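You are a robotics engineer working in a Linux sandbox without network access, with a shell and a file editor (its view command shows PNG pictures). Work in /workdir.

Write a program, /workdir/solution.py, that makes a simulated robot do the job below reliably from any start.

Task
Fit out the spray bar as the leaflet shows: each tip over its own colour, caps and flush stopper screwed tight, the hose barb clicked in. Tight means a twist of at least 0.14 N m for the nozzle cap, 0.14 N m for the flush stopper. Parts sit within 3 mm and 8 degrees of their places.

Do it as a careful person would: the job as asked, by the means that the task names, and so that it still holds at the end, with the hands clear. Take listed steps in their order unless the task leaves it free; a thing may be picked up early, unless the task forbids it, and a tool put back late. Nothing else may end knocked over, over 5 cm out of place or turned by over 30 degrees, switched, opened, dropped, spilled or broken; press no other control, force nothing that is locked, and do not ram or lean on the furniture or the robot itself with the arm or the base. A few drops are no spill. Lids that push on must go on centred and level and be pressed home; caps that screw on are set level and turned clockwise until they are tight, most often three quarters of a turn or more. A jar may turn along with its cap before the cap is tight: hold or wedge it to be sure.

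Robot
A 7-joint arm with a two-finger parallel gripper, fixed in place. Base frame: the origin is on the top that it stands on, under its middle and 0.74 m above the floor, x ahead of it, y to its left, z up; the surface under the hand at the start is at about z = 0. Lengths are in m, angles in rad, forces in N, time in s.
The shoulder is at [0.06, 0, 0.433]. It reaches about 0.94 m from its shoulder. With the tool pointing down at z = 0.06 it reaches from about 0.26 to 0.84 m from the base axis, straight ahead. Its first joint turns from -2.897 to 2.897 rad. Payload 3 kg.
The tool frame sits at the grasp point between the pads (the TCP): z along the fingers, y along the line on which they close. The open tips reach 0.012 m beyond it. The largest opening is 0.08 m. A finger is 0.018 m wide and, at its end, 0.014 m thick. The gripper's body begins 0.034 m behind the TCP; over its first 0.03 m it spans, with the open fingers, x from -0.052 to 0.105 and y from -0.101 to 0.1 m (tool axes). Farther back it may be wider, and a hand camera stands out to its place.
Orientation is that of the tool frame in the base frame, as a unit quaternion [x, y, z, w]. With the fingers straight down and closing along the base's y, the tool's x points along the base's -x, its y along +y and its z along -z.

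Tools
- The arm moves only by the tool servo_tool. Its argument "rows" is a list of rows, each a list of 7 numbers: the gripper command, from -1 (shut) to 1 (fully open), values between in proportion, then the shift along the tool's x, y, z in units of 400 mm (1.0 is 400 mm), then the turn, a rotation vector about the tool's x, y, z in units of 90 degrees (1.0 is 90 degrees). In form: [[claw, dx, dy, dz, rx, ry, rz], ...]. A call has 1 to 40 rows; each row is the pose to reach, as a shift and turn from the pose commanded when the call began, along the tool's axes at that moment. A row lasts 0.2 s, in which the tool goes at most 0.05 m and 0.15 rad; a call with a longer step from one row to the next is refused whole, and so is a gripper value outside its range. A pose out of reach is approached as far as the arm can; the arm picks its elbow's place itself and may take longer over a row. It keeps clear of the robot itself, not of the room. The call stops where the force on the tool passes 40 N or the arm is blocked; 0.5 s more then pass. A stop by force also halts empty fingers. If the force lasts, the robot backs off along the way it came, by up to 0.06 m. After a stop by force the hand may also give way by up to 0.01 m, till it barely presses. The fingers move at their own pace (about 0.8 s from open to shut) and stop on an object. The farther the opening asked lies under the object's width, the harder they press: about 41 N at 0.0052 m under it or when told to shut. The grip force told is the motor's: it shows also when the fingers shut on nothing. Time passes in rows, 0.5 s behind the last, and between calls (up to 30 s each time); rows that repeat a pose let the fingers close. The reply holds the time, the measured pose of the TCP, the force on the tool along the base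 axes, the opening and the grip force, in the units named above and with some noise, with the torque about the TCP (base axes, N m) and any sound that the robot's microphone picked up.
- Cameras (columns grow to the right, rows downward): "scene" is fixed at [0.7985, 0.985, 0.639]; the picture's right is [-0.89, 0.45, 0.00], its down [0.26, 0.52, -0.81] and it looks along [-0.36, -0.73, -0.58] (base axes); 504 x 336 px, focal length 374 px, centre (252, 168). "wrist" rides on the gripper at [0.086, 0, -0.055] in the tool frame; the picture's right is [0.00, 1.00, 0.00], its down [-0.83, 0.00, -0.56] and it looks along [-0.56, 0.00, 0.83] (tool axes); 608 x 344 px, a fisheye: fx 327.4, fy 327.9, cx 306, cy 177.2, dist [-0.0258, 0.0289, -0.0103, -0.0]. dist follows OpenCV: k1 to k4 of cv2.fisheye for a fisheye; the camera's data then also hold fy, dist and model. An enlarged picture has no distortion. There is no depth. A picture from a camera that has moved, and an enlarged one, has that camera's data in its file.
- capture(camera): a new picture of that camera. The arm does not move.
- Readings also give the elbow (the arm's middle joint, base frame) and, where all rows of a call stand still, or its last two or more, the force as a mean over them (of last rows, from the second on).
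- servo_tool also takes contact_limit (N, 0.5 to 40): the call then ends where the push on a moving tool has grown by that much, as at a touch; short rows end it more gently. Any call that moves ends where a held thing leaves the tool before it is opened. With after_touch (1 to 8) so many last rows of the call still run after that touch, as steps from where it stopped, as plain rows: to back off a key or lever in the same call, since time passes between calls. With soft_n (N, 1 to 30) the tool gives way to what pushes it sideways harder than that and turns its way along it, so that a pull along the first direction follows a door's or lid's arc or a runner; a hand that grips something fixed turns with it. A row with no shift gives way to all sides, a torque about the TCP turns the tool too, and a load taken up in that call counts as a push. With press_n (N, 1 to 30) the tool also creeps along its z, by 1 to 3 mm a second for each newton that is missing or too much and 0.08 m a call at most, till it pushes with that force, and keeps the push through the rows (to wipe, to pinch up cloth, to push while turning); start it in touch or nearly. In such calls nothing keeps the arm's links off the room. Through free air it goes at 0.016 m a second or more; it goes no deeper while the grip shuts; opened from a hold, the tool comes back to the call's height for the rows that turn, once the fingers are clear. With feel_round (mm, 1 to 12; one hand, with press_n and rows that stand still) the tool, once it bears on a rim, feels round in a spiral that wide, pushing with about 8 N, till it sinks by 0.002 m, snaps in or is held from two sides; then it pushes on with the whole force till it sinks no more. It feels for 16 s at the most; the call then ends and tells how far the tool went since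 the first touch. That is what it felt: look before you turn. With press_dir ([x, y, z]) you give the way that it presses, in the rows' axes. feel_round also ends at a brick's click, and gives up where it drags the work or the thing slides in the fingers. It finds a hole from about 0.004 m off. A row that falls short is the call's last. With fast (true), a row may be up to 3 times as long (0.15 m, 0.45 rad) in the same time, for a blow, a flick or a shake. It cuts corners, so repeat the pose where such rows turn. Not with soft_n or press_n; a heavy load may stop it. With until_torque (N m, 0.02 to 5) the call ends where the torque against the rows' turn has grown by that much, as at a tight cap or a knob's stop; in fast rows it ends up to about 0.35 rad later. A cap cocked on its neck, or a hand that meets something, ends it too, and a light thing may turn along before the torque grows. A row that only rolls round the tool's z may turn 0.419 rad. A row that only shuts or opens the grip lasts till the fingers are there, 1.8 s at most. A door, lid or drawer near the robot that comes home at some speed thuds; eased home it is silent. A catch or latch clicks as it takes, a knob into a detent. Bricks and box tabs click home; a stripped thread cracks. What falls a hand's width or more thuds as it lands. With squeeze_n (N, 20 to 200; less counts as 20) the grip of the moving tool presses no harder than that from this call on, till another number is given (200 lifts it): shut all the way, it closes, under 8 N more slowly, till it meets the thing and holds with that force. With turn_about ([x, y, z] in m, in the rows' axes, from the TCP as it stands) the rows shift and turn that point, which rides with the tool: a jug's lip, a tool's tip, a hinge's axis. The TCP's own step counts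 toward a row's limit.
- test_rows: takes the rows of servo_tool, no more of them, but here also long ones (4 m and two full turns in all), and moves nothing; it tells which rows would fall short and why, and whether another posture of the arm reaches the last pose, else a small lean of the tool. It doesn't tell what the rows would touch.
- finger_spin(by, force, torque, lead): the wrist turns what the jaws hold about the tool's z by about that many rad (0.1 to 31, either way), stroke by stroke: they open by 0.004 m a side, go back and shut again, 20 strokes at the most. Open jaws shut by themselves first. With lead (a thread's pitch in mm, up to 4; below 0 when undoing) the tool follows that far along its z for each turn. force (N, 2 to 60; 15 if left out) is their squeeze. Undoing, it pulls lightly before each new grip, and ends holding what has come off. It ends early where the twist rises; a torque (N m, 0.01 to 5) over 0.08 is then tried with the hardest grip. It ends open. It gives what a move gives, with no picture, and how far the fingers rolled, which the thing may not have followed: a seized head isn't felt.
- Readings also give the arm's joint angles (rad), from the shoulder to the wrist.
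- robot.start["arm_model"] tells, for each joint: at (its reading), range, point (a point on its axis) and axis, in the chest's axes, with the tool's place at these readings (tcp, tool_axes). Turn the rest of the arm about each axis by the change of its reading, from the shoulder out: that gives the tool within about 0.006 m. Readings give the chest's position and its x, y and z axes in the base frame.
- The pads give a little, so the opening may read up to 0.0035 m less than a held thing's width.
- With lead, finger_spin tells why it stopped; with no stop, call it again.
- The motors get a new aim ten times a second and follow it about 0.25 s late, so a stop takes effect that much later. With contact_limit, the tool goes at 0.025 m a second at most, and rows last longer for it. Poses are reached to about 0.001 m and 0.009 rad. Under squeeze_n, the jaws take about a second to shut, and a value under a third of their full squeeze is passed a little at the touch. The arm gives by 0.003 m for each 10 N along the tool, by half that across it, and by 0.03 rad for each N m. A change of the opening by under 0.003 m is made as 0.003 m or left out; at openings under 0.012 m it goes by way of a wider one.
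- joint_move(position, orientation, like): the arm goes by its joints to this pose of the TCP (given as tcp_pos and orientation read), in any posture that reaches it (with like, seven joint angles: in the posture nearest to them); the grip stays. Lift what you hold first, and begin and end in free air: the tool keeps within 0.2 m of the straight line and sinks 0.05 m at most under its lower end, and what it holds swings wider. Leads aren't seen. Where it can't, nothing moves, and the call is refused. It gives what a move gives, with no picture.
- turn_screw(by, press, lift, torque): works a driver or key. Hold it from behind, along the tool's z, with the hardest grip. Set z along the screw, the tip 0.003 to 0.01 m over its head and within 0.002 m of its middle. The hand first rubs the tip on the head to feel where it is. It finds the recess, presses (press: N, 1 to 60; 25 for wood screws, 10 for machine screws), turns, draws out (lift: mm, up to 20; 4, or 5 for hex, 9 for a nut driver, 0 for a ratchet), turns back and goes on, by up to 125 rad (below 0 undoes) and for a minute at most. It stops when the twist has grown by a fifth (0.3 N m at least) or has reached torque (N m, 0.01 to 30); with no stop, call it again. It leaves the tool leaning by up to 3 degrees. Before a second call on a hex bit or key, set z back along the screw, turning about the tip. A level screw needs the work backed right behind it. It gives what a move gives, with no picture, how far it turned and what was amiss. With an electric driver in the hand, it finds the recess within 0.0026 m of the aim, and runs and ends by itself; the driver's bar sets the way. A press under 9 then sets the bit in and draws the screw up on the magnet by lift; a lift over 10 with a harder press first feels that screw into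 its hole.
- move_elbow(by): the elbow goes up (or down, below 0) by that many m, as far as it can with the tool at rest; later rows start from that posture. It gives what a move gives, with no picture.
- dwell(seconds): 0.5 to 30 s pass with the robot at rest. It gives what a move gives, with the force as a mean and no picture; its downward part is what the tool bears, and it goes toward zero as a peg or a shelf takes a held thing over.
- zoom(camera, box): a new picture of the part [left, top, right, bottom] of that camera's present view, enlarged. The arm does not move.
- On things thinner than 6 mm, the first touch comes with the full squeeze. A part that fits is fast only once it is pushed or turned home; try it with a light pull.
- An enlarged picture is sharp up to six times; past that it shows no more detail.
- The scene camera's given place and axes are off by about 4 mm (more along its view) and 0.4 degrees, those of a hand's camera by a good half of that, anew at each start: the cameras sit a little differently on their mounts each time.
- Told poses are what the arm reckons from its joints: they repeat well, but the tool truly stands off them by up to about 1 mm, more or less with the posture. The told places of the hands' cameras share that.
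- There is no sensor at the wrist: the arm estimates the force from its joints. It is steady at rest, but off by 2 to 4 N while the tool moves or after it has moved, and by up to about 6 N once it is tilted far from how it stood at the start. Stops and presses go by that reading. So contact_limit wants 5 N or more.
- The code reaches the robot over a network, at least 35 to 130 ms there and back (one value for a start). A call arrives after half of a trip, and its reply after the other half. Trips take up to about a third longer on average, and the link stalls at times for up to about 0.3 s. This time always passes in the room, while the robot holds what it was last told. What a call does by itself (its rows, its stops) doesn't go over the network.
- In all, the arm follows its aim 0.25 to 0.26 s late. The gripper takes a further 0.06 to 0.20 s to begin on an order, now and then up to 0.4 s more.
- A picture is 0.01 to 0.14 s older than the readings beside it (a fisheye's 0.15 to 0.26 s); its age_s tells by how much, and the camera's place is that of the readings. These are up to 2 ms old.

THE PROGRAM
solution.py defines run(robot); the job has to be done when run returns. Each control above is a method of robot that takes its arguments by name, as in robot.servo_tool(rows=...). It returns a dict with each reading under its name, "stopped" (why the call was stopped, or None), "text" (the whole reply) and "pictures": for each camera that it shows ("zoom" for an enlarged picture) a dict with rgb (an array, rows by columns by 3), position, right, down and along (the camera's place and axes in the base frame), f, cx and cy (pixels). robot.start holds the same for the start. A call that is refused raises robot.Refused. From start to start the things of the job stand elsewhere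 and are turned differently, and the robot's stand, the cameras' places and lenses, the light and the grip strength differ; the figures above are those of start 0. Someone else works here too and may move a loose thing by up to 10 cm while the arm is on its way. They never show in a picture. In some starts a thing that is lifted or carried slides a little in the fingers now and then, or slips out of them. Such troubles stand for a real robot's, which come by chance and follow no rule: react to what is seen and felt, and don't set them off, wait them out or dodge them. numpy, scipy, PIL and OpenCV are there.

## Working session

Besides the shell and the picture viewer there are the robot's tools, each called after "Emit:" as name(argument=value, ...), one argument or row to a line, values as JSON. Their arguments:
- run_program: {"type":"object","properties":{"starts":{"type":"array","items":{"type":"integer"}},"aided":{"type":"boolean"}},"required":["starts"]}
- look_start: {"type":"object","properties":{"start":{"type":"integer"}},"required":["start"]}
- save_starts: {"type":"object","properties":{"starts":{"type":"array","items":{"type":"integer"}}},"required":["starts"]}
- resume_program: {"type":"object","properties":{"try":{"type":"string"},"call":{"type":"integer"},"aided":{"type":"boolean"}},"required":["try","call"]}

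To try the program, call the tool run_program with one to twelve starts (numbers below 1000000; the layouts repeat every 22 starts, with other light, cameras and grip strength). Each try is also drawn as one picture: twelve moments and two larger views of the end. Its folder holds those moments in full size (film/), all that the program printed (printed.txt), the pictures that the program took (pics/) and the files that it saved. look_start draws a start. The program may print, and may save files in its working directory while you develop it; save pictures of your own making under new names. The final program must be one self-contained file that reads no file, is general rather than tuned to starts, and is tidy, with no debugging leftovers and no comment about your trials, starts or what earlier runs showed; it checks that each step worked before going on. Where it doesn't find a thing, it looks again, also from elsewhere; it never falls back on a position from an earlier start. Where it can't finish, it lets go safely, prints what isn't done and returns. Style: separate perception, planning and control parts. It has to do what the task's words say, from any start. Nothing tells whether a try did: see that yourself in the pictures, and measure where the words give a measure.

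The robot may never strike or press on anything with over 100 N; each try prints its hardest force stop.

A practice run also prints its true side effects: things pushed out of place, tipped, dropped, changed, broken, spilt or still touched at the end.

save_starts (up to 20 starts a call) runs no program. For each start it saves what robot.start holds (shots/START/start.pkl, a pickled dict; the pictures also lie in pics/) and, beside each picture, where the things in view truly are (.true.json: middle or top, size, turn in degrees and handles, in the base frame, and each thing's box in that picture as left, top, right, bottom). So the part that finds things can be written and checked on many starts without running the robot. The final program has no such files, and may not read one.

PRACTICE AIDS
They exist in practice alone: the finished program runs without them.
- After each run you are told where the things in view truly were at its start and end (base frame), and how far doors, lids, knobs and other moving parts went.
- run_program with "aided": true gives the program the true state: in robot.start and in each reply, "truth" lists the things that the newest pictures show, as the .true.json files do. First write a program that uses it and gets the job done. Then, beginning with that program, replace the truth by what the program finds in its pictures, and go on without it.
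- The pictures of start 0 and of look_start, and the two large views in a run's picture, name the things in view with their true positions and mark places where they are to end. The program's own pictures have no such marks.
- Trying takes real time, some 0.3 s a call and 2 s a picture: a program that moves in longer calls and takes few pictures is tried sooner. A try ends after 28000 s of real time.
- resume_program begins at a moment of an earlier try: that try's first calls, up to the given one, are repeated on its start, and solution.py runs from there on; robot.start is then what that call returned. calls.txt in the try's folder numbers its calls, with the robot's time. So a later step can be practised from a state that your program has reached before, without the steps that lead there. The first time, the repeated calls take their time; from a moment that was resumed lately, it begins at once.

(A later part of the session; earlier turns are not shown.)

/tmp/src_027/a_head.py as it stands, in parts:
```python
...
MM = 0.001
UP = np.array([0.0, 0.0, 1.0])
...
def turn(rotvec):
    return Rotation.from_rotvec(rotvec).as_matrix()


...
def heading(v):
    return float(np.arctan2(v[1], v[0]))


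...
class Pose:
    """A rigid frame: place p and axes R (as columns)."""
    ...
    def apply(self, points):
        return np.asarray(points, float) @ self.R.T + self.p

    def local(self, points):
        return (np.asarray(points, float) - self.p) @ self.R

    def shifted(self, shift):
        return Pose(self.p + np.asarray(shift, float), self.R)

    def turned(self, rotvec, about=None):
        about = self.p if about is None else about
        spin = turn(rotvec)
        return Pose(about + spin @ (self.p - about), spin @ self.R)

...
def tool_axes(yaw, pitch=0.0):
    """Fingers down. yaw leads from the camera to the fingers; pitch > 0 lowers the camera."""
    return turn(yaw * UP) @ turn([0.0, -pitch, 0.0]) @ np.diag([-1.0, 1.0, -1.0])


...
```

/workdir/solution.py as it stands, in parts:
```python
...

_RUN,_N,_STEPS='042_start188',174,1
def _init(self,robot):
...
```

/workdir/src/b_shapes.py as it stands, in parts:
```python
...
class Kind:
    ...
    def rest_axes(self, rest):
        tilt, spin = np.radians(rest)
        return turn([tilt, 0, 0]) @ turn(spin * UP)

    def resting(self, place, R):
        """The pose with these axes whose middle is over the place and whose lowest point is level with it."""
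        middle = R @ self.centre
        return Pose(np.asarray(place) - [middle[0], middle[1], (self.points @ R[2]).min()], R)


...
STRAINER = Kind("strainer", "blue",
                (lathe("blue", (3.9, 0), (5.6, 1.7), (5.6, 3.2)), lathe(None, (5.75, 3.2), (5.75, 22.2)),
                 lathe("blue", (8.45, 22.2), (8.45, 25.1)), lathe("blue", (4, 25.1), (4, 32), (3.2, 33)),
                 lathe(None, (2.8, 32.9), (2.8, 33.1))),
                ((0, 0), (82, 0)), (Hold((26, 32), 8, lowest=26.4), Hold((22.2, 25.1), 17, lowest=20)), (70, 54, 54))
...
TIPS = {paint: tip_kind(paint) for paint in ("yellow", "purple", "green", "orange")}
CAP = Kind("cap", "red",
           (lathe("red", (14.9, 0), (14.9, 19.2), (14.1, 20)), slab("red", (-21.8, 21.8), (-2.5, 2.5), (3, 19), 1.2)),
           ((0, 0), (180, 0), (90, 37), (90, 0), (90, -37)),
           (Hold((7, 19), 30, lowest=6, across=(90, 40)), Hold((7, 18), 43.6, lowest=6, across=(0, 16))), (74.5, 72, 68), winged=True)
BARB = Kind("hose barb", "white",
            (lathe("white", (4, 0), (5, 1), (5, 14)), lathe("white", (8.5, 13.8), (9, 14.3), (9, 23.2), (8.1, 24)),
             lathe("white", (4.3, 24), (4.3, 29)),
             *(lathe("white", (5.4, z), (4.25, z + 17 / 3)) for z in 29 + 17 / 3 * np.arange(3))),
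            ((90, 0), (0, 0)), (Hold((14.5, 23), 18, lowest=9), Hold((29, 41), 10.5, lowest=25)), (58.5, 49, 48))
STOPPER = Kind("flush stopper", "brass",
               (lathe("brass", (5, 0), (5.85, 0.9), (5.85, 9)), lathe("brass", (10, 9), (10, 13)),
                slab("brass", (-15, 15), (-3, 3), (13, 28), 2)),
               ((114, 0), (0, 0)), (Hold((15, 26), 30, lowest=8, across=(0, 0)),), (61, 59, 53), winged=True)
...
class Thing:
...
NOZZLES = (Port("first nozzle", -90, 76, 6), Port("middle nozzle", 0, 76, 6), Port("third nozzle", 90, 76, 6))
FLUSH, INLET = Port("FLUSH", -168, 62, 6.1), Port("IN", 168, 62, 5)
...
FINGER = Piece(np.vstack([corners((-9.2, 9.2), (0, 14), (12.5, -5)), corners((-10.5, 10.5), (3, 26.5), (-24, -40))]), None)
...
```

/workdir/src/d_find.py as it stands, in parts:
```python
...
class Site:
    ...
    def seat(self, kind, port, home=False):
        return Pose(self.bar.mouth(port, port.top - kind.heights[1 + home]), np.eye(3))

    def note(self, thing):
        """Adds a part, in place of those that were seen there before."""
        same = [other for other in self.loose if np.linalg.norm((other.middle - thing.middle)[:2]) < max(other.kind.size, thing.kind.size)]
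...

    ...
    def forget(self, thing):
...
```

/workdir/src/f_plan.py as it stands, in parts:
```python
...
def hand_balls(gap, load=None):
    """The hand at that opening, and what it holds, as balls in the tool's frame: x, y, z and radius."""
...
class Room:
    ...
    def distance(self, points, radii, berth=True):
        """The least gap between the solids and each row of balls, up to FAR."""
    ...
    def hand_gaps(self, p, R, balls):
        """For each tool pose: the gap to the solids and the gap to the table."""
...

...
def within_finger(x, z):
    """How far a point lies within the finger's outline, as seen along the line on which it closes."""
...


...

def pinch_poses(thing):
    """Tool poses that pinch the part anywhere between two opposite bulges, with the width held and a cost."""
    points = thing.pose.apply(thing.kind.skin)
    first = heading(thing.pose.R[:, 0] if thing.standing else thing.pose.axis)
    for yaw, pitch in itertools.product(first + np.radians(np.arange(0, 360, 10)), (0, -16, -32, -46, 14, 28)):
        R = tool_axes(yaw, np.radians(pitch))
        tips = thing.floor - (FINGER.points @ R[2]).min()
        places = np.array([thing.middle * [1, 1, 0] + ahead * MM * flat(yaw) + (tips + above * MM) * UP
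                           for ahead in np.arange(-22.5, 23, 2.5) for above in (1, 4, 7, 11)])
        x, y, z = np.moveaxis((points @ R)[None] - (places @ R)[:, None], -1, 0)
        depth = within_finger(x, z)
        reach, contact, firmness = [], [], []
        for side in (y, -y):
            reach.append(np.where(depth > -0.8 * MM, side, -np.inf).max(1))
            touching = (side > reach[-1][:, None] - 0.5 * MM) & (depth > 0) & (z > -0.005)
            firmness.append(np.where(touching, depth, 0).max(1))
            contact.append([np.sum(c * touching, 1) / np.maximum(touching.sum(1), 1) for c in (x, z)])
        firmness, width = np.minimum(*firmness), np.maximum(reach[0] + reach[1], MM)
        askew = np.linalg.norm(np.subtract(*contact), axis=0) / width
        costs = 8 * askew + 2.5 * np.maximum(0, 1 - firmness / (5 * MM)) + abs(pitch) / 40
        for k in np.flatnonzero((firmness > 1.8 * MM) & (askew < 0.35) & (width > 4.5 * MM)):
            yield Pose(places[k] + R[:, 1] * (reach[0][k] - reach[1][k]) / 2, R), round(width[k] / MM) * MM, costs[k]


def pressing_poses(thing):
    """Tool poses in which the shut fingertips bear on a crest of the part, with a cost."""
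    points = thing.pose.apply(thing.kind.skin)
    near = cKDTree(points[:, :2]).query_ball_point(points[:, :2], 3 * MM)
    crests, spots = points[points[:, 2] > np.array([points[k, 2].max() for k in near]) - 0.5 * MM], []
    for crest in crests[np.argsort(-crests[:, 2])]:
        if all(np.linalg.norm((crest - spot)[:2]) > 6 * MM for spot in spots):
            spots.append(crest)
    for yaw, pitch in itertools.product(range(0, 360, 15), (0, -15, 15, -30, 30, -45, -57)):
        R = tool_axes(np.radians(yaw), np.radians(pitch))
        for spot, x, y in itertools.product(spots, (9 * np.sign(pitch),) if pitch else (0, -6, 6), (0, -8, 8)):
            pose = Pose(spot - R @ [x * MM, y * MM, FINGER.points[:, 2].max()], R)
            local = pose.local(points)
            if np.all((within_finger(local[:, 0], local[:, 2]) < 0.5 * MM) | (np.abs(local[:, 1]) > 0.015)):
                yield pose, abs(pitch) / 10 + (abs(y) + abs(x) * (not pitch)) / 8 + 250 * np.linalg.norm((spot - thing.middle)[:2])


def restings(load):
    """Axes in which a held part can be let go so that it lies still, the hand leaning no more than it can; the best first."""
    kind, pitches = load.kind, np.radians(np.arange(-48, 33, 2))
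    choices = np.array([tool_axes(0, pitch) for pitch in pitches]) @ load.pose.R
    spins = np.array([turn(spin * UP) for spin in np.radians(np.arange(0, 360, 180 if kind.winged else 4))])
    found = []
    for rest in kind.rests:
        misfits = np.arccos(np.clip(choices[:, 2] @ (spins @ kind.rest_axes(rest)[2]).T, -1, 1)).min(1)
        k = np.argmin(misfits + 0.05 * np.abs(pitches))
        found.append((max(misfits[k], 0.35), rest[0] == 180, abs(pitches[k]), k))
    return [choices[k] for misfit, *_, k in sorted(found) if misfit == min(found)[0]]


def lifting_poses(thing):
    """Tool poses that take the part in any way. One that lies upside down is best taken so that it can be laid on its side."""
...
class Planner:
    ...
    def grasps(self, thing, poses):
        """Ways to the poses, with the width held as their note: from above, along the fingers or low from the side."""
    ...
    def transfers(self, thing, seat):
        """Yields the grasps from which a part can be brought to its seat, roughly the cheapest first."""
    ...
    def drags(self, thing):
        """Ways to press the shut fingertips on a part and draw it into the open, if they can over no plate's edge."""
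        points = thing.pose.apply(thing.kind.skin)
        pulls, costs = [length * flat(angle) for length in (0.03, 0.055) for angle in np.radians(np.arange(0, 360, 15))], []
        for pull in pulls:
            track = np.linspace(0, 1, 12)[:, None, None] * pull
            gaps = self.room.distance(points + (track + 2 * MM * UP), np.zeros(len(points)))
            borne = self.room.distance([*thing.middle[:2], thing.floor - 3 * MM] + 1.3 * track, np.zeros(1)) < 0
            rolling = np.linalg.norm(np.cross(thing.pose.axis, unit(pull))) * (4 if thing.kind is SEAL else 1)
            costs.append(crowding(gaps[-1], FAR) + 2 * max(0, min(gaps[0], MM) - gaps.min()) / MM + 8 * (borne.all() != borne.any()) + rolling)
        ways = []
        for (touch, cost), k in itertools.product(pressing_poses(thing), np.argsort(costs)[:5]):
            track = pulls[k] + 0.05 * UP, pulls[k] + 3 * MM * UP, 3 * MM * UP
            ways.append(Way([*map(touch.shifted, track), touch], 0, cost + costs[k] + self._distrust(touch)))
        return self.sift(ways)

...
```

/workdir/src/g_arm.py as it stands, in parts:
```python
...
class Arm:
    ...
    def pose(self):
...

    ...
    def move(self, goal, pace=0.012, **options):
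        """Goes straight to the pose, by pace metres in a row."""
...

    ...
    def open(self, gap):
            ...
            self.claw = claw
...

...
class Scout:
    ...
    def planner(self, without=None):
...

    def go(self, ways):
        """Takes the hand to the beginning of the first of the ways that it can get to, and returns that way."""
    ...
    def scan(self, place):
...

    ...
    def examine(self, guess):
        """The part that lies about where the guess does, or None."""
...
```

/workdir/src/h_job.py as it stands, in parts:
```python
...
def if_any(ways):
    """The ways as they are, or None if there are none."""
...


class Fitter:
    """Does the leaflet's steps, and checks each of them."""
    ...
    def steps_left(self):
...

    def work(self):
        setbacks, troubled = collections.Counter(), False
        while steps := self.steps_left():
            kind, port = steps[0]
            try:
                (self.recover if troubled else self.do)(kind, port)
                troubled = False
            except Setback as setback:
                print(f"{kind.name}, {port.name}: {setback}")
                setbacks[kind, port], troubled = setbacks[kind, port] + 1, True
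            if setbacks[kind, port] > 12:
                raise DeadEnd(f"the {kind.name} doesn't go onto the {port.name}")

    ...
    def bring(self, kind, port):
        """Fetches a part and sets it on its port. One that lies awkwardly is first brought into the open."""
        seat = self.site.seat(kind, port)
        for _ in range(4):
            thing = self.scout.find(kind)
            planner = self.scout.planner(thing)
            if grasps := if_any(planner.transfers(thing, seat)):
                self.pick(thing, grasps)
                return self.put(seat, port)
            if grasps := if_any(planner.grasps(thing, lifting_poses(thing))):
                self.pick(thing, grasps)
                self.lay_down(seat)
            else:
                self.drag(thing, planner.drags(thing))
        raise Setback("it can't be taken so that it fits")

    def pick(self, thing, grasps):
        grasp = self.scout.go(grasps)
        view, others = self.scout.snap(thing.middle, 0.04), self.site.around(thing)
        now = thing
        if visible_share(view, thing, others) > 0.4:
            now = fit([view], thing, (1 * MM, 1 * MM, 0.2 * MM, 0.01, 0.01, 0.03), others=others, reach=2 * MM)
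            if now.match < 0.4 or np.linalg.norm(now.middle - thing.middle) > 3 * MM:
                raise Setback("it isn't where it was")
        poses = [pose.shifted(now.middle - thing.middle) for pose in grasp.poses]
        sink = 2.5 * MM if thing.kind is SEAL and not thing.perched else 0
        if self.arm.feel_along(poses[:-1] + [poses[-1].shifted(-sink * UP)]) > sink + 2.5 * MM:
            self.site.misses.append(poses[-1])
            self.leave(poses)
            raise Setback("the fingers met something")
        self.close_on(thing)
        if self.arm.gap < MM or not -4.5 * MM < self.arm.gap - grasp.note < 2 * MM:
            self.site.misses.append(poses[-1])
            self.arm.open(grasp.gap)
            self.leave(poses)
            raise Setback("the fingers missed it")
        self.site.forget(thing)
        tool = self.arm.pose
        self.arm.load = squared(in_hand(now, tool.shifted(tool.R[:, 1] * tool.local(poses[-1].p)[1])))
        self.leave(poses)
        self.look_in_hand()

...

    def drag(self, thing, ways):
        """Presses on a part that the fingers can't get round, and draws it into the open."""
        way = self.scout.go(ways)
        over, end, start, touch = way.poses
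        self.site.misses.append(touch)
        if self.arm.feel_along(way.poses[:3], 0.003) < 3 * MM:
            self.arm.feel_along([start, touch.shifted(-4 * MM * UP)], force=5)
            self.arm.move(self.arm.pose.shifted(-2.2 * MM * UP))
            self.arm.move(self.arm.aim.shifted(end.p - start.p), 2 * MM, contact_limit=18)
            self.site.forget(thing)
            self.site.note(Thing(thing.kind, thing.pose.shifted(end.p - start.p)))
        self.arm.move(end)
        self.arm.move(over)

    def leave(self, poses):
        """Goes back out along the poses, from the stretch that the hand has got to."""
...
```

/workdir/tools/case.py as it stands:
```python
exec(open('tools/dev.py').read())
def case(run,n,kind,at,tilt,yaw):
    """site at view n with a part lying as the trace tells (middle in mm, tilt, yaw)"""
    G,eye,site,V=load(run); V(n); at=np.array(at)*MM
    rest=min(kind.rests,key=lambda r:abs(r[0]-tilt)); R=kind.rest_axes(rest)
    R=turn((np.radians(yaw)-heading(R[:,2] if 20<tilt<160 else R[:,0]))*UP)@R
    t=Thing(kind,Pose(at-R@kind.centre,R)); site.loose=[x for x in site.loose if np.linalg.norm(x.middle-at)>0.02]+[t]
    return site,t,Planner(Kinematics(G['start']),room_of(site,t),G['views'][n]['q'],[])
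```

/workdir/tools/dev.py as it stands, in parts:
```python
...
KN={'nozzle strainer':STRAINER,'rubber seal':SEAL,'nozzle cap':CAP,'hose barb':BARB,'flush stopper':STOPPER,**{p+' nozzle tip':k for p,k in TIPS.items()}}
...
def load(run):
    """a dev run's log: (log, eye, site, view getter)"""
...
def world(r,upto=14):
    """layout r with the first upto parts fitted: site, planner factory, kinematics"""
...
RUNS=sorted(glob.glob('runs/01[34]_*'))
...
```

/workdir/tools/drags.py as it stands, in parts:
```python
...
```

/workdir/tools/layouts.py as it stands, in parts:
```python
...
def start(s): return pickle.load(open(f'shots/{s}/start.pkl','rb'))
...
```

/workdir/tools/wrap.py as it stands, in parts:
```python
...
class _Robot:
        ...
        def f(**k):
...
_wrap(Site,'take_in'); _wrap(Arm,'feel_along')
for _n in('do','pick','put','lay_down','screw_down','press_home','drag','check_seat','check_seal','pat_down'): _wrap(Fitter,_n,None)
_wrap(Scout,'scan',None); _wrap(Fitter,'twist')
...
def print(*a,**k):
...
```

```bash
cd /workdir && export PYTHONPATH=$PYTHONPATH:. && cat > /tmp/t.py <<'EOF'
exec(open('tools/case.py').read())
src=open('src/f_plan.py').read()
C=[case('042_start188',174,STOPPER,(259.1,-385.2,8.6),114,-36),case('042_start191',40,STRAINER,(499,210.3,7.2),82,162),case('042_start193',53,STRAINER,(502.3,184.9,7.6),82,-95)]
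a=src.index('def pinch_poses'); b=src.index('def pressing_poses')
for ask,firm in ((0.35,1.8),(0.6,1.8),(0.6,1.0)):
  exec(src[a:b].replace('askew < 0.35','askew < %f'%ask).replace('firmness > 1.8','firmness > %f'%firm).replace('-22.5, 23, 2.5','-30, 30, 1.5'))
  for site,t,pl in C:
    t0=time.time(); P=list(pinch_poses(t)); W=list(itertools.islice(pl.grasps(t,P),3))
    print(ask,firm,t.kind.name,np.round(site.bar.pose.local(t.middle)*1000),len(P),'%.0fs'%(time.time()-t0))
    for w in W:
        R=w.poses[-1].R; print('    tcp',np.round(site.bar.pose.local(w.poses[-1].p)*1000),'pitch %.0f'%-np.degrees(np.arcsin(R[2,0])),'yaw %.0f'%np.degrees(heading(np.cross(R[:,1],UP)@site.bar.pose.R)),'w %.0f'%(w.note*1000),len(w.poses),'c%.1f'%w.cost)
EOF
python3 /tmp/t.py
```

```text
0.35 1.8 flush stopper [-45.  26.   9.] 1696 12s
0.35 1.8 strainer [152.  11.   8.] 2626 9s
0.35 1.8 strainer [36. -9.  8.] 2626 11s
0.6 1.8 flush stopper [-45.  26.   9.] 1765 12s
0.6 1.8 strainer [152.  11.   8.] 2820 9s
0.6 1.8 strainer [36. -9.  8.] 2820 12s
0.6 1.0 flush stopper [-45.  26.   9.] 3206 21s
0.6 1.0 strainer [152.  11.   8.] 4242 13s
0.6 1.0 strainer [36. -9.  8.] 4242 18s
```

```bash
cd /workdir && export PYTHONPATH=$PYTHONPATH:. && cat > /tmp/t.py <<'EOF'
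exec(open('tools/case.py').read())
src=open('src/f_plan.py').read()
site,t,pl=case('042_start188',174,STOPPER,(259.1,-385.2,8.6),114,-36)
a=src.index('def pinch_poses'); b=src.index('def pressing_poses')
exec(src[a:b].replace('askew < 0.35','askew < 0.7').replace('firmness > 1.8','firmness > 1.0').replace('-22.5, 23, 2.5','-30, 30, 1.5').replace('(0, -16, -32, -46, 14, 28)','(0,-8, -16,-24, -32, -46, 14, 28,34)'))
P=list(pinch_poses(t)); res=[]
for p,w,c in P:
    if site.bar.pose.local(p.p)[1]<0.02: continue
    g,h=pl.room.hand_gaps(p.p[None],p.R[None],hand_balls(w+4*MM)); res.append((min(g[0],h[0]+0.003),h[0],p,w,c))
res.sort(key=lambda r:-r[0])
for g,h,p,w,c in res[:14]:
    B=hand_balls(w+4*MM); pts=p.apply(B[:,:3]); d=pl.room.distance(pts[:,None],np.zeros(1))-B[:,3]; k=np.argmin(d)
    R=p.R; print('gap %.1f h %.1f'%(g*1000,h*1000),'tcp',np.round(site.bar.pose.local(p.p)*1000),'pitch %.0f'%-np.degrees(np.arcsin(R[2,0])),'yaw %.0f'%np.degrees(heading(np.cross(R[:,1],UP)@site.bar.pose.R)),'w %.0f c%.1f'%(w*1000,c),'at',np.round(site.bar.pose.local(pts[k])*1000),np.round(B[k]*1000))
EOF
python3 /tmp/t.py
```

```text
gap 1.8 h 1.0 tcp [-40.  49.  15.] pitch -8 yaw 89 w 15 c3.2 at [-40.  78. 223.] [   0.    0. -210.   56.]
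gap -0.9 h 1.0 tcp [-42.  48.  15.] pitch -8 yaw 99 w 15 c3.3 at [-47.  77. 223.] [   0.    0. -210.   56.]
gap -0.9 h 1.0 tcp [-42.  50.  15.] pitch -8 yaw 99 w 15 c3.2 at [-47.  78. 223.] [   0.    0. -210.   56.]
gap -1.8 h 1.0 tcp [-41.  47.  13.] pitch -0 yaw 89 w 15 c2.9 at [-41.  47. 223.] [   0.    0. -210.   56.]
gap -2.0 h 1.0 tcp [-41.  47.  13.] pitch -0 yaw -91 w 15 c2.9 at [-41.  47. 223.] [   0.    0. -210.   56.]
gap -2.2 h 11.0 tcp [-49.  30.  26.] pitch -46 yaw 79 w 19 c5.2 at [-20. 179. 172.] [   0.    0. -210.   56.]
gap -2.3 h 1.0 tcp [-46.  37.  16.] pitch -46 yaw 89 w 27 c5.1 at [-43. 188. 162.] [   0.    0. -210.   56.]
gap -2.8 h 1.0 tcp [-46.  35.  16.] pitch -46 yaw 89 w 28 c4.8 at [-43. 186. 162.] [   0.    0. -210.   56.]
gap -3.3 h 1.0 tcp [-40.  46.  13.] pitch -0 yaw 89 w 15 c3.3 at [-40.  46. 223.] [   0.    0. -210.   56.]
gap -3.3 h 11.0 tcp [-48.  29.  26.] pitch -46 yaw 69 w 19 c4.6 at [  6. 170. 172.] [   0.    0. -210.   56.]
gap -3.4 h -1.2 tcp [-46.  34.  16.] pitch 34 yaw -91 w 28 c4.7 at [-43. 151. 191.] [   0.    0. -210.   56.]
gap -3.5 h 1.0 tcp [-40.  46.  13.] pitch -0 yaw -91 w 15 c3.3 at [-40.  46. 223.] [   0.    0. -210.   56.]
gap -3.6 h 11.0 tcp [-50.  27.  26.] pitch -32 yaw 79 w 19 c4.9 at [-28. 137. 205.] [   0.    0. -210.   56.]
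gap -3.7 h 8.8 tcp [-50.  25.  26.] pitch 34 yaw -111 w 19 c4.2 at [ -8. 135. 201.] [   0.    0. -210.   56.]
```

```bash
cd /workdir && export PYTHONPATH=$PYTHONPATH:. && cat > /tmp/t.py <<'EOF'
exec(open('tools/dev.py').read())
out=[]
for run in sorted(glob.glob('runs/041_*'))+sorted(glob.glob('runs/042_*')):
    G=pickle.load(open(run+'/log.pkl','rb')); bar=Pose(*G['bar']); seen={}
    for n in range(0,5):
        for t in G['views'][n]['truth'] or []:
            if t['name'] in KN: seen[t['name'],tuple(t['centre'])]=t
    for (nm,c),t in seen.items():
        x,y,z=bar.local(np.array(c))*1000
        if abs(x)<230 and abs(y)<62: out.append((abs(y),nm.split()[-1],round(x),round(y),t['tilt'],int(run[-3:])%22))
for o in sorted(out): print(*o[1:],end=' | ')
EOF
python3 /tmp/t.py
```

```text
tip -216 0 0 18 | tip -216 -11 0 1 | strainer 217 13 0 16 | cap -228 20 0 5 | stopper -46 27 114 12 | cap -52 29 0 17 | tip 27 -29 0 7 | strainer 43 29 0 19 | tip -199 34 0 10 | barb 12 -34 90 12 | strainer 210 -35 0 15 | tip -172 -35 0 11 | tip -65 -36 0 13 | cap -165 -37 0 4 | stopper 86 -37 114 6 | tip -185 37 0 13 | stopper -204 -38 114 16 | stopper 24 39 114 13 | cap -25 40 0 21 | barb 32 41 90 8 | tip -14 -43 0 15 | cap -86 -43 0 20 | tip -227 46 0 16 | cap -101 -46 0 19 | stopper -69 -47 114 18 | stopper -11 -47 114 19 | cap -187 47 0 14 | barb -112 -49 90 13 | tip -204 -50 0 21 | cap -158 -50 0 17 | cap 58 51 0 7 | strainer -91 -51 0 2 | tip -104 -52 0 16 | barb 139 -52 90 7 | barb -227 52 90 18 | strainer 192 -55 0 7 | tip -92 -56 0 0 | cap -132 -57 0 7 | tip -80 -58 0 3 | cap -217 58 0 3 | tip -169 -59 0 9 | strainer 4 -60 0 0 | cap -124 -60 0 12 | strainer 89 62 0 13 | 
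```

```bash
cd /workdir && export PYTHONPATH=$PYTHONPATH:. && cat > tools/mc.py <<'EOF'
"""mc.py SEED N : how parts that lie near the bar can be got at, at their step and on the bare bar"""
exec(open('tools/dev.py').read())
rng=np.random.default_rng(int(sys.argv[1]))
KS=[(STRAINER,2,NOZZLES[2]),(TIPS['green'],8,NOZZLES[2]),(CAP,11,NOZZLES[2]),(BARB,12,INLET),(STOPPER,13,FLUSH)]
W={}
def how(site,pl,t,seat):
    p=pl(t)
    if next(p.transfers(t,seat),None): return 'T'
    if next(p.grasps(t,lifting_poses(t)),None): return 'L'
    w=next(p.drags(t),None)
    return 'D%d'%-np.degrees(np.arcsin(w.poses[-1].R[2,0])) if w else 'NONE'
for i in range(int(sys.argv[2])):
  for kind,upto,port in KS:
    r=RUNS[rng.integers(len(RUNS))]
    if r not in W: W[r]=world(r,14)
    site,pl,eye=W[r]; allf=site.__dict__.setdefault('allf',list(site.fitted)); site.fitted=allf[:upto]
    site.fitted=[Thing(f.kind,f.pose.turned(rng.uniform(0,6.3)*UP)) for f in site.fitted]; site.loose=[]
    while 1:
        x,y=rng.uniform(-.21,.21),rng.uniform(.026,.046)*rng.choice([-1,1])
        t=Thing(kind,kind.resting(site.bar.pose.apply([x,y,0]),turn(rng.uniform(0,6.3)*UP)@kind.rest_axes(kind.rests[0])))
        pts=t.pose.apply(kind.skin)
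        if pl().room.distance(pts[None],np.zeros(len(pts)),False)[0]>3*MM: break
    site.loose=[t]; a=how(site,pl,t,site.seat(kind,port)); b=''
    if a[0] not in 'TL':
        site.fitted=[]; b='bare '+how(site,pl,t,site.seat(kind,port))
    print(kind.name,a,b,'|',r[5:],round(x*1000),round(y*1000),flush=True)
EOF
(timeout 560 python3 tools/mc.py 1 40 > /tmp/mc1.txt &  timeout 560 python3 tools/mc.py 2 40 > /tmp/mc2.txt; wait); cat /tmp/mc[12].txt | cut -d'|' -f1 | sort | uniq -c
```

```text
      3 cap L  
     10 cap T  
      1 flush stopper D-57 bare D0 
      2 flush stopper D0 bare D0 
      8 flush stopper L  
      1 flush stopper T  
      1 green tip D-57 bare D0 
      5 green tip L  
      1 green tip NONE bare NONE 
      6 green tip T  
      1 hose barb D-29 bare D0 
      7 hose barb L  
      5 hose barb T  
      1 strainer D0 bare D0 
      1 strainer L  
     12 strainer T  
```

```bash
cd /workdir && cat /tmp/mc[12].txt | grep bare
```

```text
green tip NONE bare NONE | 013_start50 -20 29
flush stopper D0 bare D0 | 013_start54 -45 29
flush stopper D0 bare D0 | 013_start45 41 36
strainer D0 bare D0 | 014_start55 23 27
hose barb D-29 bare D0 | 014_start57 -66 33
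green tip D-57 bare D0 | 014_start65 -24 27
flush stopper D-57 bare D0 | 013_start46 -75 32
```

```bash
cd /workdir && export PYTHONPATH=$PYTHONPATH:. && cat > /tmp/e.py <<'EOF'
from tools.ed import sub
sub('f_plan.py',
('def pressing_poses(thing):','def restings(load):'),
'''def pressing_poses(thing):
    """Tool poses in which a fingertip, or both shut, bear on a crest of the part, with the opening and a cost."""
    points = thing.pose.apply(thing.kind.skin)
    near = cKDTree(points[:, :2]).query_ball_point(points[:, :2], 3 * MM)
    crests, spots = points[points[:, 2] > np.array([points[k, 2].max() for k in near]) - 0.5 * MM], []
    for crest in crests[np.argsort(np.linalg.norm((crests - thing.middle)[:, :2], axis=1) - 3 * crests[:, 2])]:
        if all(np.linalg.norm((crest - spot)[:2]) > 6 * MM for spot in spots):
            spots.append(crest)
    for yaw, pitch in itertools.product(range(0, 360, 15), (0, -15, 15, -30, 30, -45, -57)):
        R = tool_axes(np.radians(yaw), np.radians(pitch))
        for spot, x, (gap, y) in itertools.product(spots, (9 * np.sign(pitch),) if pitch else (0, -6, 6), ((0, 0), (0, -8), (0, 8), (34, -21), (34, 21))):
            pose = Pose(spot - R @ [x * MM, y * MM, FINGER.points[:, 2].max()], R)
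            local = pose.local(points)
            if np.all((within_finger(local[:, 0], local[:, 2]) < 0.5 * MM) | (np.abs(np.abs(local[:, 1]) - (gap / 2 + 7) * MM) > 8 * MM)):
                yield pose, gap * MM, abs(pitch) / 10 + (y != 0) + (abs(x) == 6) + 250 * np.linalg.norm((spot - thing.middle)[:2])


''',
'''Ways to press the shut fingertips on a part''','''Ways to press the fingertips on a part''',
'''for (touch, cost), k in itertools.product(pressing_poses''','''for (touch, gap, cost), k in itertools.product(pressing_poses''',
'''touch], 0, cost + costs[k]''','''touch], gap, cost + costs[k]''')
EOF
python3 /tmp/e.py; cat > tools/mc2.py <<'EOF'
"""mc2.py SEED N : drags for parts that lie hard by the bare bar"""
exec(open('tools/dev.py').read())
rng=np.random.default_rng(int(sys.argv[1]))
KS=[STRAINER,TIPS['green'],CAP,BARB,STOPPER]
W={}
for i in range(int(sys.argv[2])):
  for kind in KS:
    r=RUNS[rng.integers(len(RUNS))]
    if r not in W: W[r]=world(r,0)
    site,pl,eye=W[r]; site.loose=[]
    while 1:
        x,y=rng.uniform(-.21,.21),rng.uniform(.026,.036)*rng.choice([-1,1,1])
        t=Thing(kind,kind.resting(site.bar.pose.apply([x,y,0]),turn(rng.uniform(0,6.3)*UP)@kind.rest_axes(kind.rests[0])))
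        pts=t.pose.apply(kind.skin)
        if 2*MM<pl().room.distance(pts[None],np.zeros(len(pts)),False)[0]<11*MM: break
    site.loose=[t]; p=pl(t); t0=time.time()
    a='L' if next(p.grasps(t,lifting_poses(t)),None) else None
    if not a:
        t0=time.time(); w=next(p.drags(t),None); a='D%d g%d'%(-np.degrees(np.arcsin(w.poses[-1].R[2,0])),w.gap*1000) if w else 'NONE'
    print(kind.name,a,'|',r[5:],round(x*1000),round(y*1000),'%.0fs'%(time.time()-t0),flush=True)
EOF
(timeout 500 python3 tools/mc2.py 1 40 > /tmp/mc1.txt &  timeout 500 python3 tools/mc2.py 2 40 > /tmp/mc2.txt; wait); cat /tmp/mc[12].txt | cut -d'|' -f1 | sort | uniq -c; cat /tmp/mc[12].txt | grep -v " L " | sort | cut -c1-70
```

```text
     11 cap L 
      1 flush stopper D0 g0 
     10 flush stopper L 
      1 green tip D-45 g34 
      1 green tip D0 g0 
      7 green tip L 
      4 green tip NONE 
      3 hose barb D0 g0 
      1 hose barb D0 g34 
      6 hose barb L 
      1 hose barb NONE 
      3 strainer D0 g0 
     10 strainer L 
flush stopper D0 g0 | 013_start48 -52 30 9s
green tip D-45 g34 | 013_start49 21 26 3s
green tip D0 g0 | 013_start53 -26 28 2s
green tip NONE | 013_start48 -80 30 3s
green tip NONE | 013_start49 80 28 3s
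green tip NONE | 013_start51 96 28 2s
green tip NONE | 014_start63 -107 32 3s
hose barb D0 g0 | 014_start55 -86 35 9s
hose barb D0 g0 | 014_start57 -1 33 8s
hose barb D0 g0 | 014_start59 -86 34 14s
hose barb D0 g34 | 014_start56 -7 35 11s
hose barb NONE | 013_start50 -94 28 11s
strainer D0 g0 | 013_start49 65 28 5s
strainer D0 g0 | 013_start52 -22 30 5s
strainer D0 g0 | 014_start58 -22 30 5s
```

```bash
cd /workdir && export PYTHONPATH=$PYTHONPATH:. && cat > /tmp/e.py <<'EOF'
from tools.ed import sub
sub('h_job.py',
'''    def work(self):
        setbacks, troubled = collections.Counter(), False
''','''    def clear_bar(self):
        """Draws out the parts that lie too close to the bar to be taken, while its bare ports leave the hand most room."""
        for _ in range(6):
            guess = next(filter(self.is_stuck, self.site.loose), None)
            if guess is None:
                break
            with contextlib.suppress(Setback):
                thing = self.scout.examine(guess)
                if thing and self.is_stuck(thing):
                    self.drag(thing)

    def is_stuck(self, thing):
        along, across, _ = np.abs(self.site.bar.pose.local(thing.middle))
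        return (along < 0.23 and across < 0.05 and any(kind is thing.kind for kind, _ in self.steps_left())
                and not if_any(self.scout.planner(thing).grasps(thing, lifting_poses(thing))))

    def work(self):
        self.clear_bar()
        setbacks, troubled = collections.Counter(), False
''',
'''self.drag(thing, planner.drags(thing))''','''self.drag(thing)''',
'''    def drag(self, thing, ways):''','''    def drag(self, thing):''',
'''        way = self.scout.go(ways)
        over, end, start, touch''','''        way = self.scout.go(self.scout.planner(thing).drags(thing))
        over, end, start, touch''',
'''            self.site.forget(thing)
            self.site.note(Thing(thing.kind, thing.pose.shifted(end.p - start.p)))
        self.arm.move(end)
        self.arm.move(over)
''','''        self.arm.move(end)
        self.arm.move(over)
        self.scout.scan(thing.middle)
''')
EOF
python3 /tmp/e.py; sed -i "s/for _n in('do','pick',/for _n in('clear_bar','do','pick',/" tools/wrap.py
cat > /tmp/x.py <<'EOF'
# only the clearing and the first pick of the stopper
def _w(self):
    self.clear_bar(); self.bring(STOPPER,FLUSH)
Fitter.work=_w
EOF
tools/build.sh dev /tmp/x.py
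```

```text
(no output)
```

Emit:
run_program(
  starts=[12,34,56,78,100,122],
  aided=true,
)

```text
start 12: the program ran to its end; ended at 312 s after 125 calls; force stops 0; side effects: none; picture: runs/045_start12/film.png
truly, at the start (base frame, m): nozzle strainer middle [0.474, -0.673, 0.022], turned -43.0 degrees; rubber seal middle [0.548, -0.682, 0.017], turned 135.0 degrees; green nozzle tip middle [0.088, -0.23, 0.008], turned 28.0 degrees; nozzle strainer middle [0.303, -0.576, 0.017], turned -64.0 degrees; rubber seal middle [0.513, -0.647, 0.017], turned 135.0 degrees; purple nozzle tip middle [-0.122, -0.252, 0.008], turned 100.0 degrees; nozzle strainer middle [0.546, -0.46, 0.017], turned -143.0 degrees; rubber seal middle [0.478, -0.611, 0.017], turned 135.0 degrees; nozzle cap middle [0.251, -0.224, 0.01], turned 170.0 degrees; nozzle cap middle [0.142, -0.39, 0.01], turned -38.0 degrees; nozzle cap middle [-0.009, -0.332, 0.01], turned 118.0 degrees; hose barb middle [0.256, -0.468, 0.009], turned -79.0 degrees; flush stopper middle [0.259, -0.384, 0.008], turned 53.0 degrees
truly, at the end (base frame, m): nozzle strainer middle [0.474, -0.673, 0.022], turned -43.0 degrees; rubber seal middle [0.548, -0.682, 0.017], turned 135.0 degrees; green nozzle tip middle [0.088, -0.23, 0.008], turned 28.0 degrees; nozzle strainer middle [0.303, -0.576, 0.017], turned -64.0 degrees; rubber seal middle [0.513, -0.647, 0.017], turned 135.0 degrees; nozzle strainer middle [0.546, -0.46, 0.017], turned -143.0 degrees; rubber seal middle [0.478, -0.611, 0.017], turned 135.0 degrees; nozzle cap middle [0.251, -0.224, 0.01], turned 170.0 degrees; nozzle cap middle [0.142, -0.39, 0.01], turned -38.0 degrees; hose barb middle [0.256, -0.468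, 0.009], turned -79.0 degrees; flush stopper middle [0.154, -0.316, 0.072], turned 120.0 degrees; orange nozzle tip middle [0.016, -0.249, 0.019], turned 135.0 degrees; leaflet middle [0.149, -0.748, 0.133], turned 133.0 degrees
Not done: strainer (first nozzle), strainer (middle nozzle), strainer (third nozzle), seal (first nozzle), seal (middle nozzle), seal (third nozzle), yellow tip (first nozzle), purple tip (middle nozzle), green tip (third nozzle), cap (first nozzle), cap (middle nozzle), cap (third nozzle), hose barb (IN), flush stopper (FLUSH)
real 437 s views 33

start 34: the program ran to its end; ended at 286 s after 120 calls; force stops 0; side effects: none; picture: runs/045_start34/film.png
truly, at the start (base frame, m): nozzle strainer middle [0.474, -0.673, 0.022], turned -43.0 degrees; rubber seal middle [0.548, -0.682, 0.017], turned 135.0 degrees; nozzle strainer middle [0.303, -0.576, 0.017], turned -64.0 degrees; rubber seal middle [0.513, -0.647, 0.017], turned 135.0 degrees; nozzle strainer middle [0.546, -0.46, 0.017], turned -143.0 degrees; rubber seal middle [0.478, -0.611, 0.017], turned 135.0 degrees; nozzle cap middle [0.251, -0.224, 0.01], turned 170.0 degrees; nozzle cap middle [0.142, -0.39, 0.01], turned -38.0 degrees; nozzle cap middle [-0.009, -0.332, 0.01], turned 118.0 degrees; hose barb middle [0.256, -0.468, 0.009], turned -79.0 degrees; flush stopper middle [0.259, -0.384, 0.008], turned 53.0 degrees
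truly, at the end (base frame, m): nozzle strainer middle [0.474, -0.673, 0.022], turned -43.0 degrees; rubber seal middle [0.548, -0.682, 0.017], turned 135.0 degrees; green nozzle tip middle [0.088, -0.23, 0.008], turned 28.0 degrees; nozzle strainer middle [0.303, -0.576, 0.017], turned -64.0 degrees; rubber seal middle [0.513, -0.647, 0.017], turned 135.0 degrees; purple nozzle tip middle [-0.122, -0.252, 0.008], turned 100.0 degrees; nozzle strainer middle [0.546, -0.46, 0.017], turned -143.0 degrees; rubber seal middle [0.478, -0.611, 0.017], turned 135.0 degrees; nozzle cap middle [0.251, -0.224, 0.01], turned 170.0 degrees; nozzle cap middle [0.142, -0.39, 0.01], turned -38.0 degrees; nozzle cap middle [-0.009, -0.332, 0.01], turned 118.0 degrees; hose barb middle [0.256, -0.468, 0.009], turned -79.0 degrees; flush stopper middle [0.341, -0.345, 0.008], turned -24.0 degrees; orange nozzle tip middle [0.016, -0.249, 0.019], turned 135.0 degrees
Giving up: it slipped out of the fingers
Not done: strainer (first nozzle), strainer (middle nozzle), strainer (third nozzle), seal (first nozzle), seal (middle nozzle), seal (third nozzle), yellow tip (first nozzle), purple tip (middle nozzle), green tip (third nozzle), cap (first nozzle), cap (middle nozzle), cap (third nozzle), hose barb (IN), flush stopper (FLUSH)
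real 409 s views 32

start 56: the program ran to its end; ended at 321 s after 128 calls; force stops 0; side effects: none; picture: runs/045_start56/film.png
truly, at the start (base frame, m): green nozzle tip middle [0.088, -0.23, 0.008], turned 28.0 degrees; nozzle strainer middle [0.303, -0.576, 0.017], turned -64.0 degrees; purple nozzle tip middle [-0.122, -0.252, 0.008], turned 100.0 degrees; nozzle strainer middle [0.546, -0.46, 0.017], turned -143.0 degrees; yellow nozzle tip middle [0.098, -0.277, 0.008], turned 47.0 degrees; nozzle cap middle [0.251, -0.224, 0.01], turned 170.0 degrees; nozzle cap middle [0.142, -0.39, 0.01], turned -38.0 degrees; nozzle cap middle [-0.009, -0.332, 0.01], turned 118.0 degrees; hose barb middle [0.256, -0.468, 0.009], turned -79.0 degrees; flush stopper middle [0.259, -0.384, 0.008], turned 53.0 degrees; orange nozzle tip middle [0.016, -0.249, 0.019], turned 135.0 degrees
truly, at the end (base frame, m): nozzle strainer middle [0.474, -0.673, 0.022], turned -43.0 degrees; rubber seal middle [0.548, -0.682, 0.017], turned 135.0 degrees; nozzle strainer middle [0.303, -0.576, 0.017], turned -64.0 degrees; rubber seal middle [0.513, -0.647, 0.017], turned 135.0 degrees; nozzle strainer middle [0.546, -0.46, 0.017], turned -143.0 degrees; rubber seal middle [0.478, -0.611, 0.017], turned 135.0 degrees; nozzle cap middle [0.251, -0.224, 0.01], turned 170.0 degrees; nozzle cap middle [0.142, -0.39, 0.01], turned -38.0 degrees; hose barb middle [0.256, -0.468, 0.009], turned -79.0 degrees; flush stopper middle [0.154, -0.316, 0.072], turned 120.0 degrees; leaflet middle [0.149, -0.748, 0.133], turned 133.0 degrees
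Not done: strainer (first nozzle), strainer (middle nozzle), strainer (third nozzle), seal (first nozzle), seal (middle nozzle), seal (third nozzle), yellow tip (first nozzle), purple tip (middle nozzle), green tip (third nozzle), cap (first nozzle), cap (middle nozzle), cap (third nozzle), hose barb (IN), flush stopper (FLUSH)
real 463 s views 33

start 78: the program ran to its end; ended at 322 s after 134 calls; force stops 0; side effects: none; picture: runs/045_start78/film.png
truly, at the start (base frame, m): nozzle strainer middle [0.474, -0.673, 0.022], turned -43.0 degrees; rubber seal middle [0.548, -0.682, 0.017], turned 135.0 degrees; green nozzle tip middle [0.088, -0.23, 0.008], turned 28.0 degrees; nozzle strainer middle [0.303, -0.576, 0.017], turned -64.0 degrees; rubber seal middle [0.513, -0.647, 0.017], turned 135.0 degrees; nozzle strainer middle [0.546, -0.46, 0.017], turned -143.0 degrees; rubber seal middle [0.478, -0.611, 0.017], turned 135.0 degrees; yellow nozzle tip middle [0.098, -0.277, 0.008], turned 47.0 degrees; nozzle cap middle [0.251, -0.224, 0.01], turned 170.0 degrees; nozzle cap middle [0.142, -0.39, 0.01], turned -38.0 degrees; nozzle cap middle [-0.009, -0.332, 0.01], turned 118.0 degrees; hose barb middle [0.256, -0.468, 0.009], turned -79.0 degrees; flush stopper middle [0.259, -0.384, 0.008], turned 53.0 degrees
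truly, at the end (base frame, m): nozzle strainer middle [0.474, -0.673, 0.022], turned -43.0 degrees; rubber seal middle [0.548, -0.682, 0.017], turned 135.0 degrees; nozzle strainer middle [0.303, -0.576, 0.017], turned -64.0 degrees; rubber seal middle [0.513, -0.647, 0.017], turned 135.0 degrees; purple nozzle tip middle [-0.122, -0.252, 0.008], turned 100.0 degrees; nozzle strainer middle [0.546, -0.46, 0.017], turned -143.0 degrees; rubber seal middle [0.478, -0.611, 0.017], turned 135.0 degrees; yellow nozzle tip middle [0.098, -0.277, 0.008], turned 47.0 degrees; nozzle cap middle [0.251, -0.224, 0.01], turned 170.0 degrees; nozzle cap middle [0.142, -0.39, 0.01], turned -38.0 degrees; nozzle cap middle [-0.009, -0.332, 0.01], turned 118.0 degrees; hose barb middle [0.256, -0.468, 0.009], turned -79.0 degrees; flush stopper middle [0.154, -0.316, 0.072], turned -45.0 degrees; orange nozzle tip middle [0.016, -0.249, 0.019], turned 135.0 degrees; leaflet middle [0.149, -0.748, 0.133], turned 133.0 degrees
Not done: strainer (first nozzle), strainer (middle nozzle), strainer (third nozzle), seal (first nozzle), seal (middle nozzle), seal (third nozzle), yellow tip (first nozzle), purple tip (middle nozzle), green tip (third nozzle), cap (first nozzle), cap (middle nozzle), cap (third nozzle), hose barb (IN), flush stopper (FLUSH)
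real 451 s views 36

start 100: the program ran to its end; ended at 324 s after 137 calls; force stops 0; side effects: none; picture: runs/045_start100/film.png
truly, at the start (base frame, m): nozzle strainer middle [0.474, -0.673, 0.022], turned -43.0 degrees; rubber seal middle [0.548, -0.682, 0.017], turned 135.0 degrees; green nozzle tip middle [0.088, -0.23, 0.008], turned 28.0 degrees; nozzle strainer middle [0.303, -0.576, 0.017], turned -64.0 degrees; rubber seal middle [0.513, -0.647, 0.017], turned 135.0 degrees; purple nozzle tip middle [-0.122, -0.252, 0.008], turned 100.0 degrees; nozzle strainer middle [0.546, -0.46, 0.017], turned -143.0 degrees; rubber seal middle [0.478, -0.611, 0.017], turned 135.0 degrees; yellow nozzle tip middle [0.098, -0.277, 0.008], turned 47.0 degrees; nozzle cap middle [0.251, -0.224, 0.01], turned 170.0 degrees; nozzle cap middle [0.142, -0.39, 0.01], turned -38.0 degrees; nozzle cap middle [-0.009, -0.332, 0.01], turned 118.0 degrees; hose barb middle [0.256, -0.468, 0.009], turned -79.0 degrees; flush stopper middle [0.259, -0.384, 0.008], turned 53.0 degrees; orange nozzle tip middle [0.016, -0.249, 0.019], turned 135.0 degrees
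truly, at the end (base frame, m): nozzle strainer middle [0.474, -0.673, 0.022], turned -43.0 degrees; rubber seal middle [0.548, -0.682, 0.017], turned 135.0 degrees; nozzle strainer middle [0.303, -0.576, 0.017], turned -64.0 degrees; rubber seal middle [0.513, -0.647, 0.017], turned 135.0 degrees; nozzle strainer middle [0.546, -0.46, 0.017], turned -143.0 degrees; rubber seal middle [0.478, -0.611, 0.017], turned 135.0 degrees; nozzle cap middle [0.251, -0.224, 0.01], turned 170.0 degrees; nozzle cap middle [0.142, -0.39, 0.01], turned -38.0 degrees; nozzle cap middle [-0.009, -0.332, 0.01], turned 118.0 degrees; hose barb middle [0.256, -0.468, 0.009], turned -79.0 degrees; flush stopper middle [0.154, -0.316, 0.072], turned 120.0 degrees; leaflet middle [0.149, -0.748, 0.133], turned 133.0 degrees
Not done: strainer (first nozzle), strainer (middle nozzle), strainer (third nozzle), seal (first nozzle), seal (middle nozzle), seal (third nozzle), yellow tip (first nozzle), purple tip (middle nozzle), green tip (third nozzle), cap (first nozzle), cap (middle nozzle), cap (third nozzle), hose barb (IN), flush stopper (FLUSH)
real 459 s views 36

start 122: the program ran to its end; ended at 308 s after 130 calls; force stops 0; side effects: none; picture: runs/045_start122/film.png
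truly, at the start (base frame, m): nozzle strainer middle [0.474, -0.673, 0.022], turned -43.0 degrees; green nozzle tip middle [0.088, -0.23, 0.008], turned 28.0 degrees; nozzle strainer middle [0.303, -0.576, 0.017], turned -64.0 degrees; purple nozzle tip middle [-0.122, -0.252, 0.008], turned 100.0 degrees; nozzle strainer middle [0.546, -0.46, 0.017], turned -143.0 degrees; yellow nozzle tip middle [0.098, -0.277, 0.008], turned 47.0 degrees; nozzle cap middle [0.251, -0.224, 0.01], turned 170.0 degrees; nozzle cap middle [0.142, -0.39, 0.01], turned -38.0 degrees; nozzle cap middle [-0.009, -0.332, 0.01], turned 118.0 degrees; hose barb middle [0.256, -0.468, 0.009], turned -79.0 degrees; flush stopper middle [0.259, -0.384, 0.008], turned 53.0 degrees; leaflet middle [0.149, -0.748, 0.133], turned 133.0 degrees; orange nozzle tip middle [0.016, -0.249, 0.019], turned 135.0 degrees
truly, at the end (base frame, m): nozzle strainer middle [0.474, -0.673, 0.022], turned -43.0 degrees; rubber seal middle [0.548, -0.682, 0.017], turned 135.0 degrees; green nozzle tip middle [0.088, -0.23, 0.008], turned 28.0 degrees; nozzle strainer middle [0.303, -0.576, 0.017], turned -64.0 degrees; rubber seal middle [0.513, -0.647, 0.017], turned 135.0 degrees; purple nozzle tip middle [-0.122, -0.252, 0.008], turned 100.0 degrees; nozzle strainer middle [0.546, -0.46, 0.017], turned -143.0 degrees; rubber seal middle [0.478, -0.611, 0.017], turned 135.0 degrees; yellow nozzle tip middle [0.098, -0.277, 0.008], turned 47.0 degrees; nozzle cap middle [0.251, -0.224, 0.01], turned 170.0 degrees; nozzle cap middle [0.142, -0.39, 0.01], turned -38.0 degrees; hose barb middle [0.256, -0.468, 0.009], turned -79.0 degrees; flush stopper middle [0.154, -0.316, 0.072], turned 120.0 degrees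; orange nozzle tip middle [0.016, -0.249, 0.019], turned 135.0 degrees; leaflet middle [0.149, -0.748, 0.133], turned 133.0 degrees
Not done: strainer (first nozzle), strainer (middle nozzle), strainer (third nozzle), seal (first nozzle), seal (middle nozzle), seal (third nozzle), yellow tip (first nozzle), purple tip (middle nozzle), green tip (third nozzle), cap (first nozzle), cap (middle nozzle), cap (third nozzle), hose barb (IN), flush stopper (FLUSH)
real 423 s views 33
```

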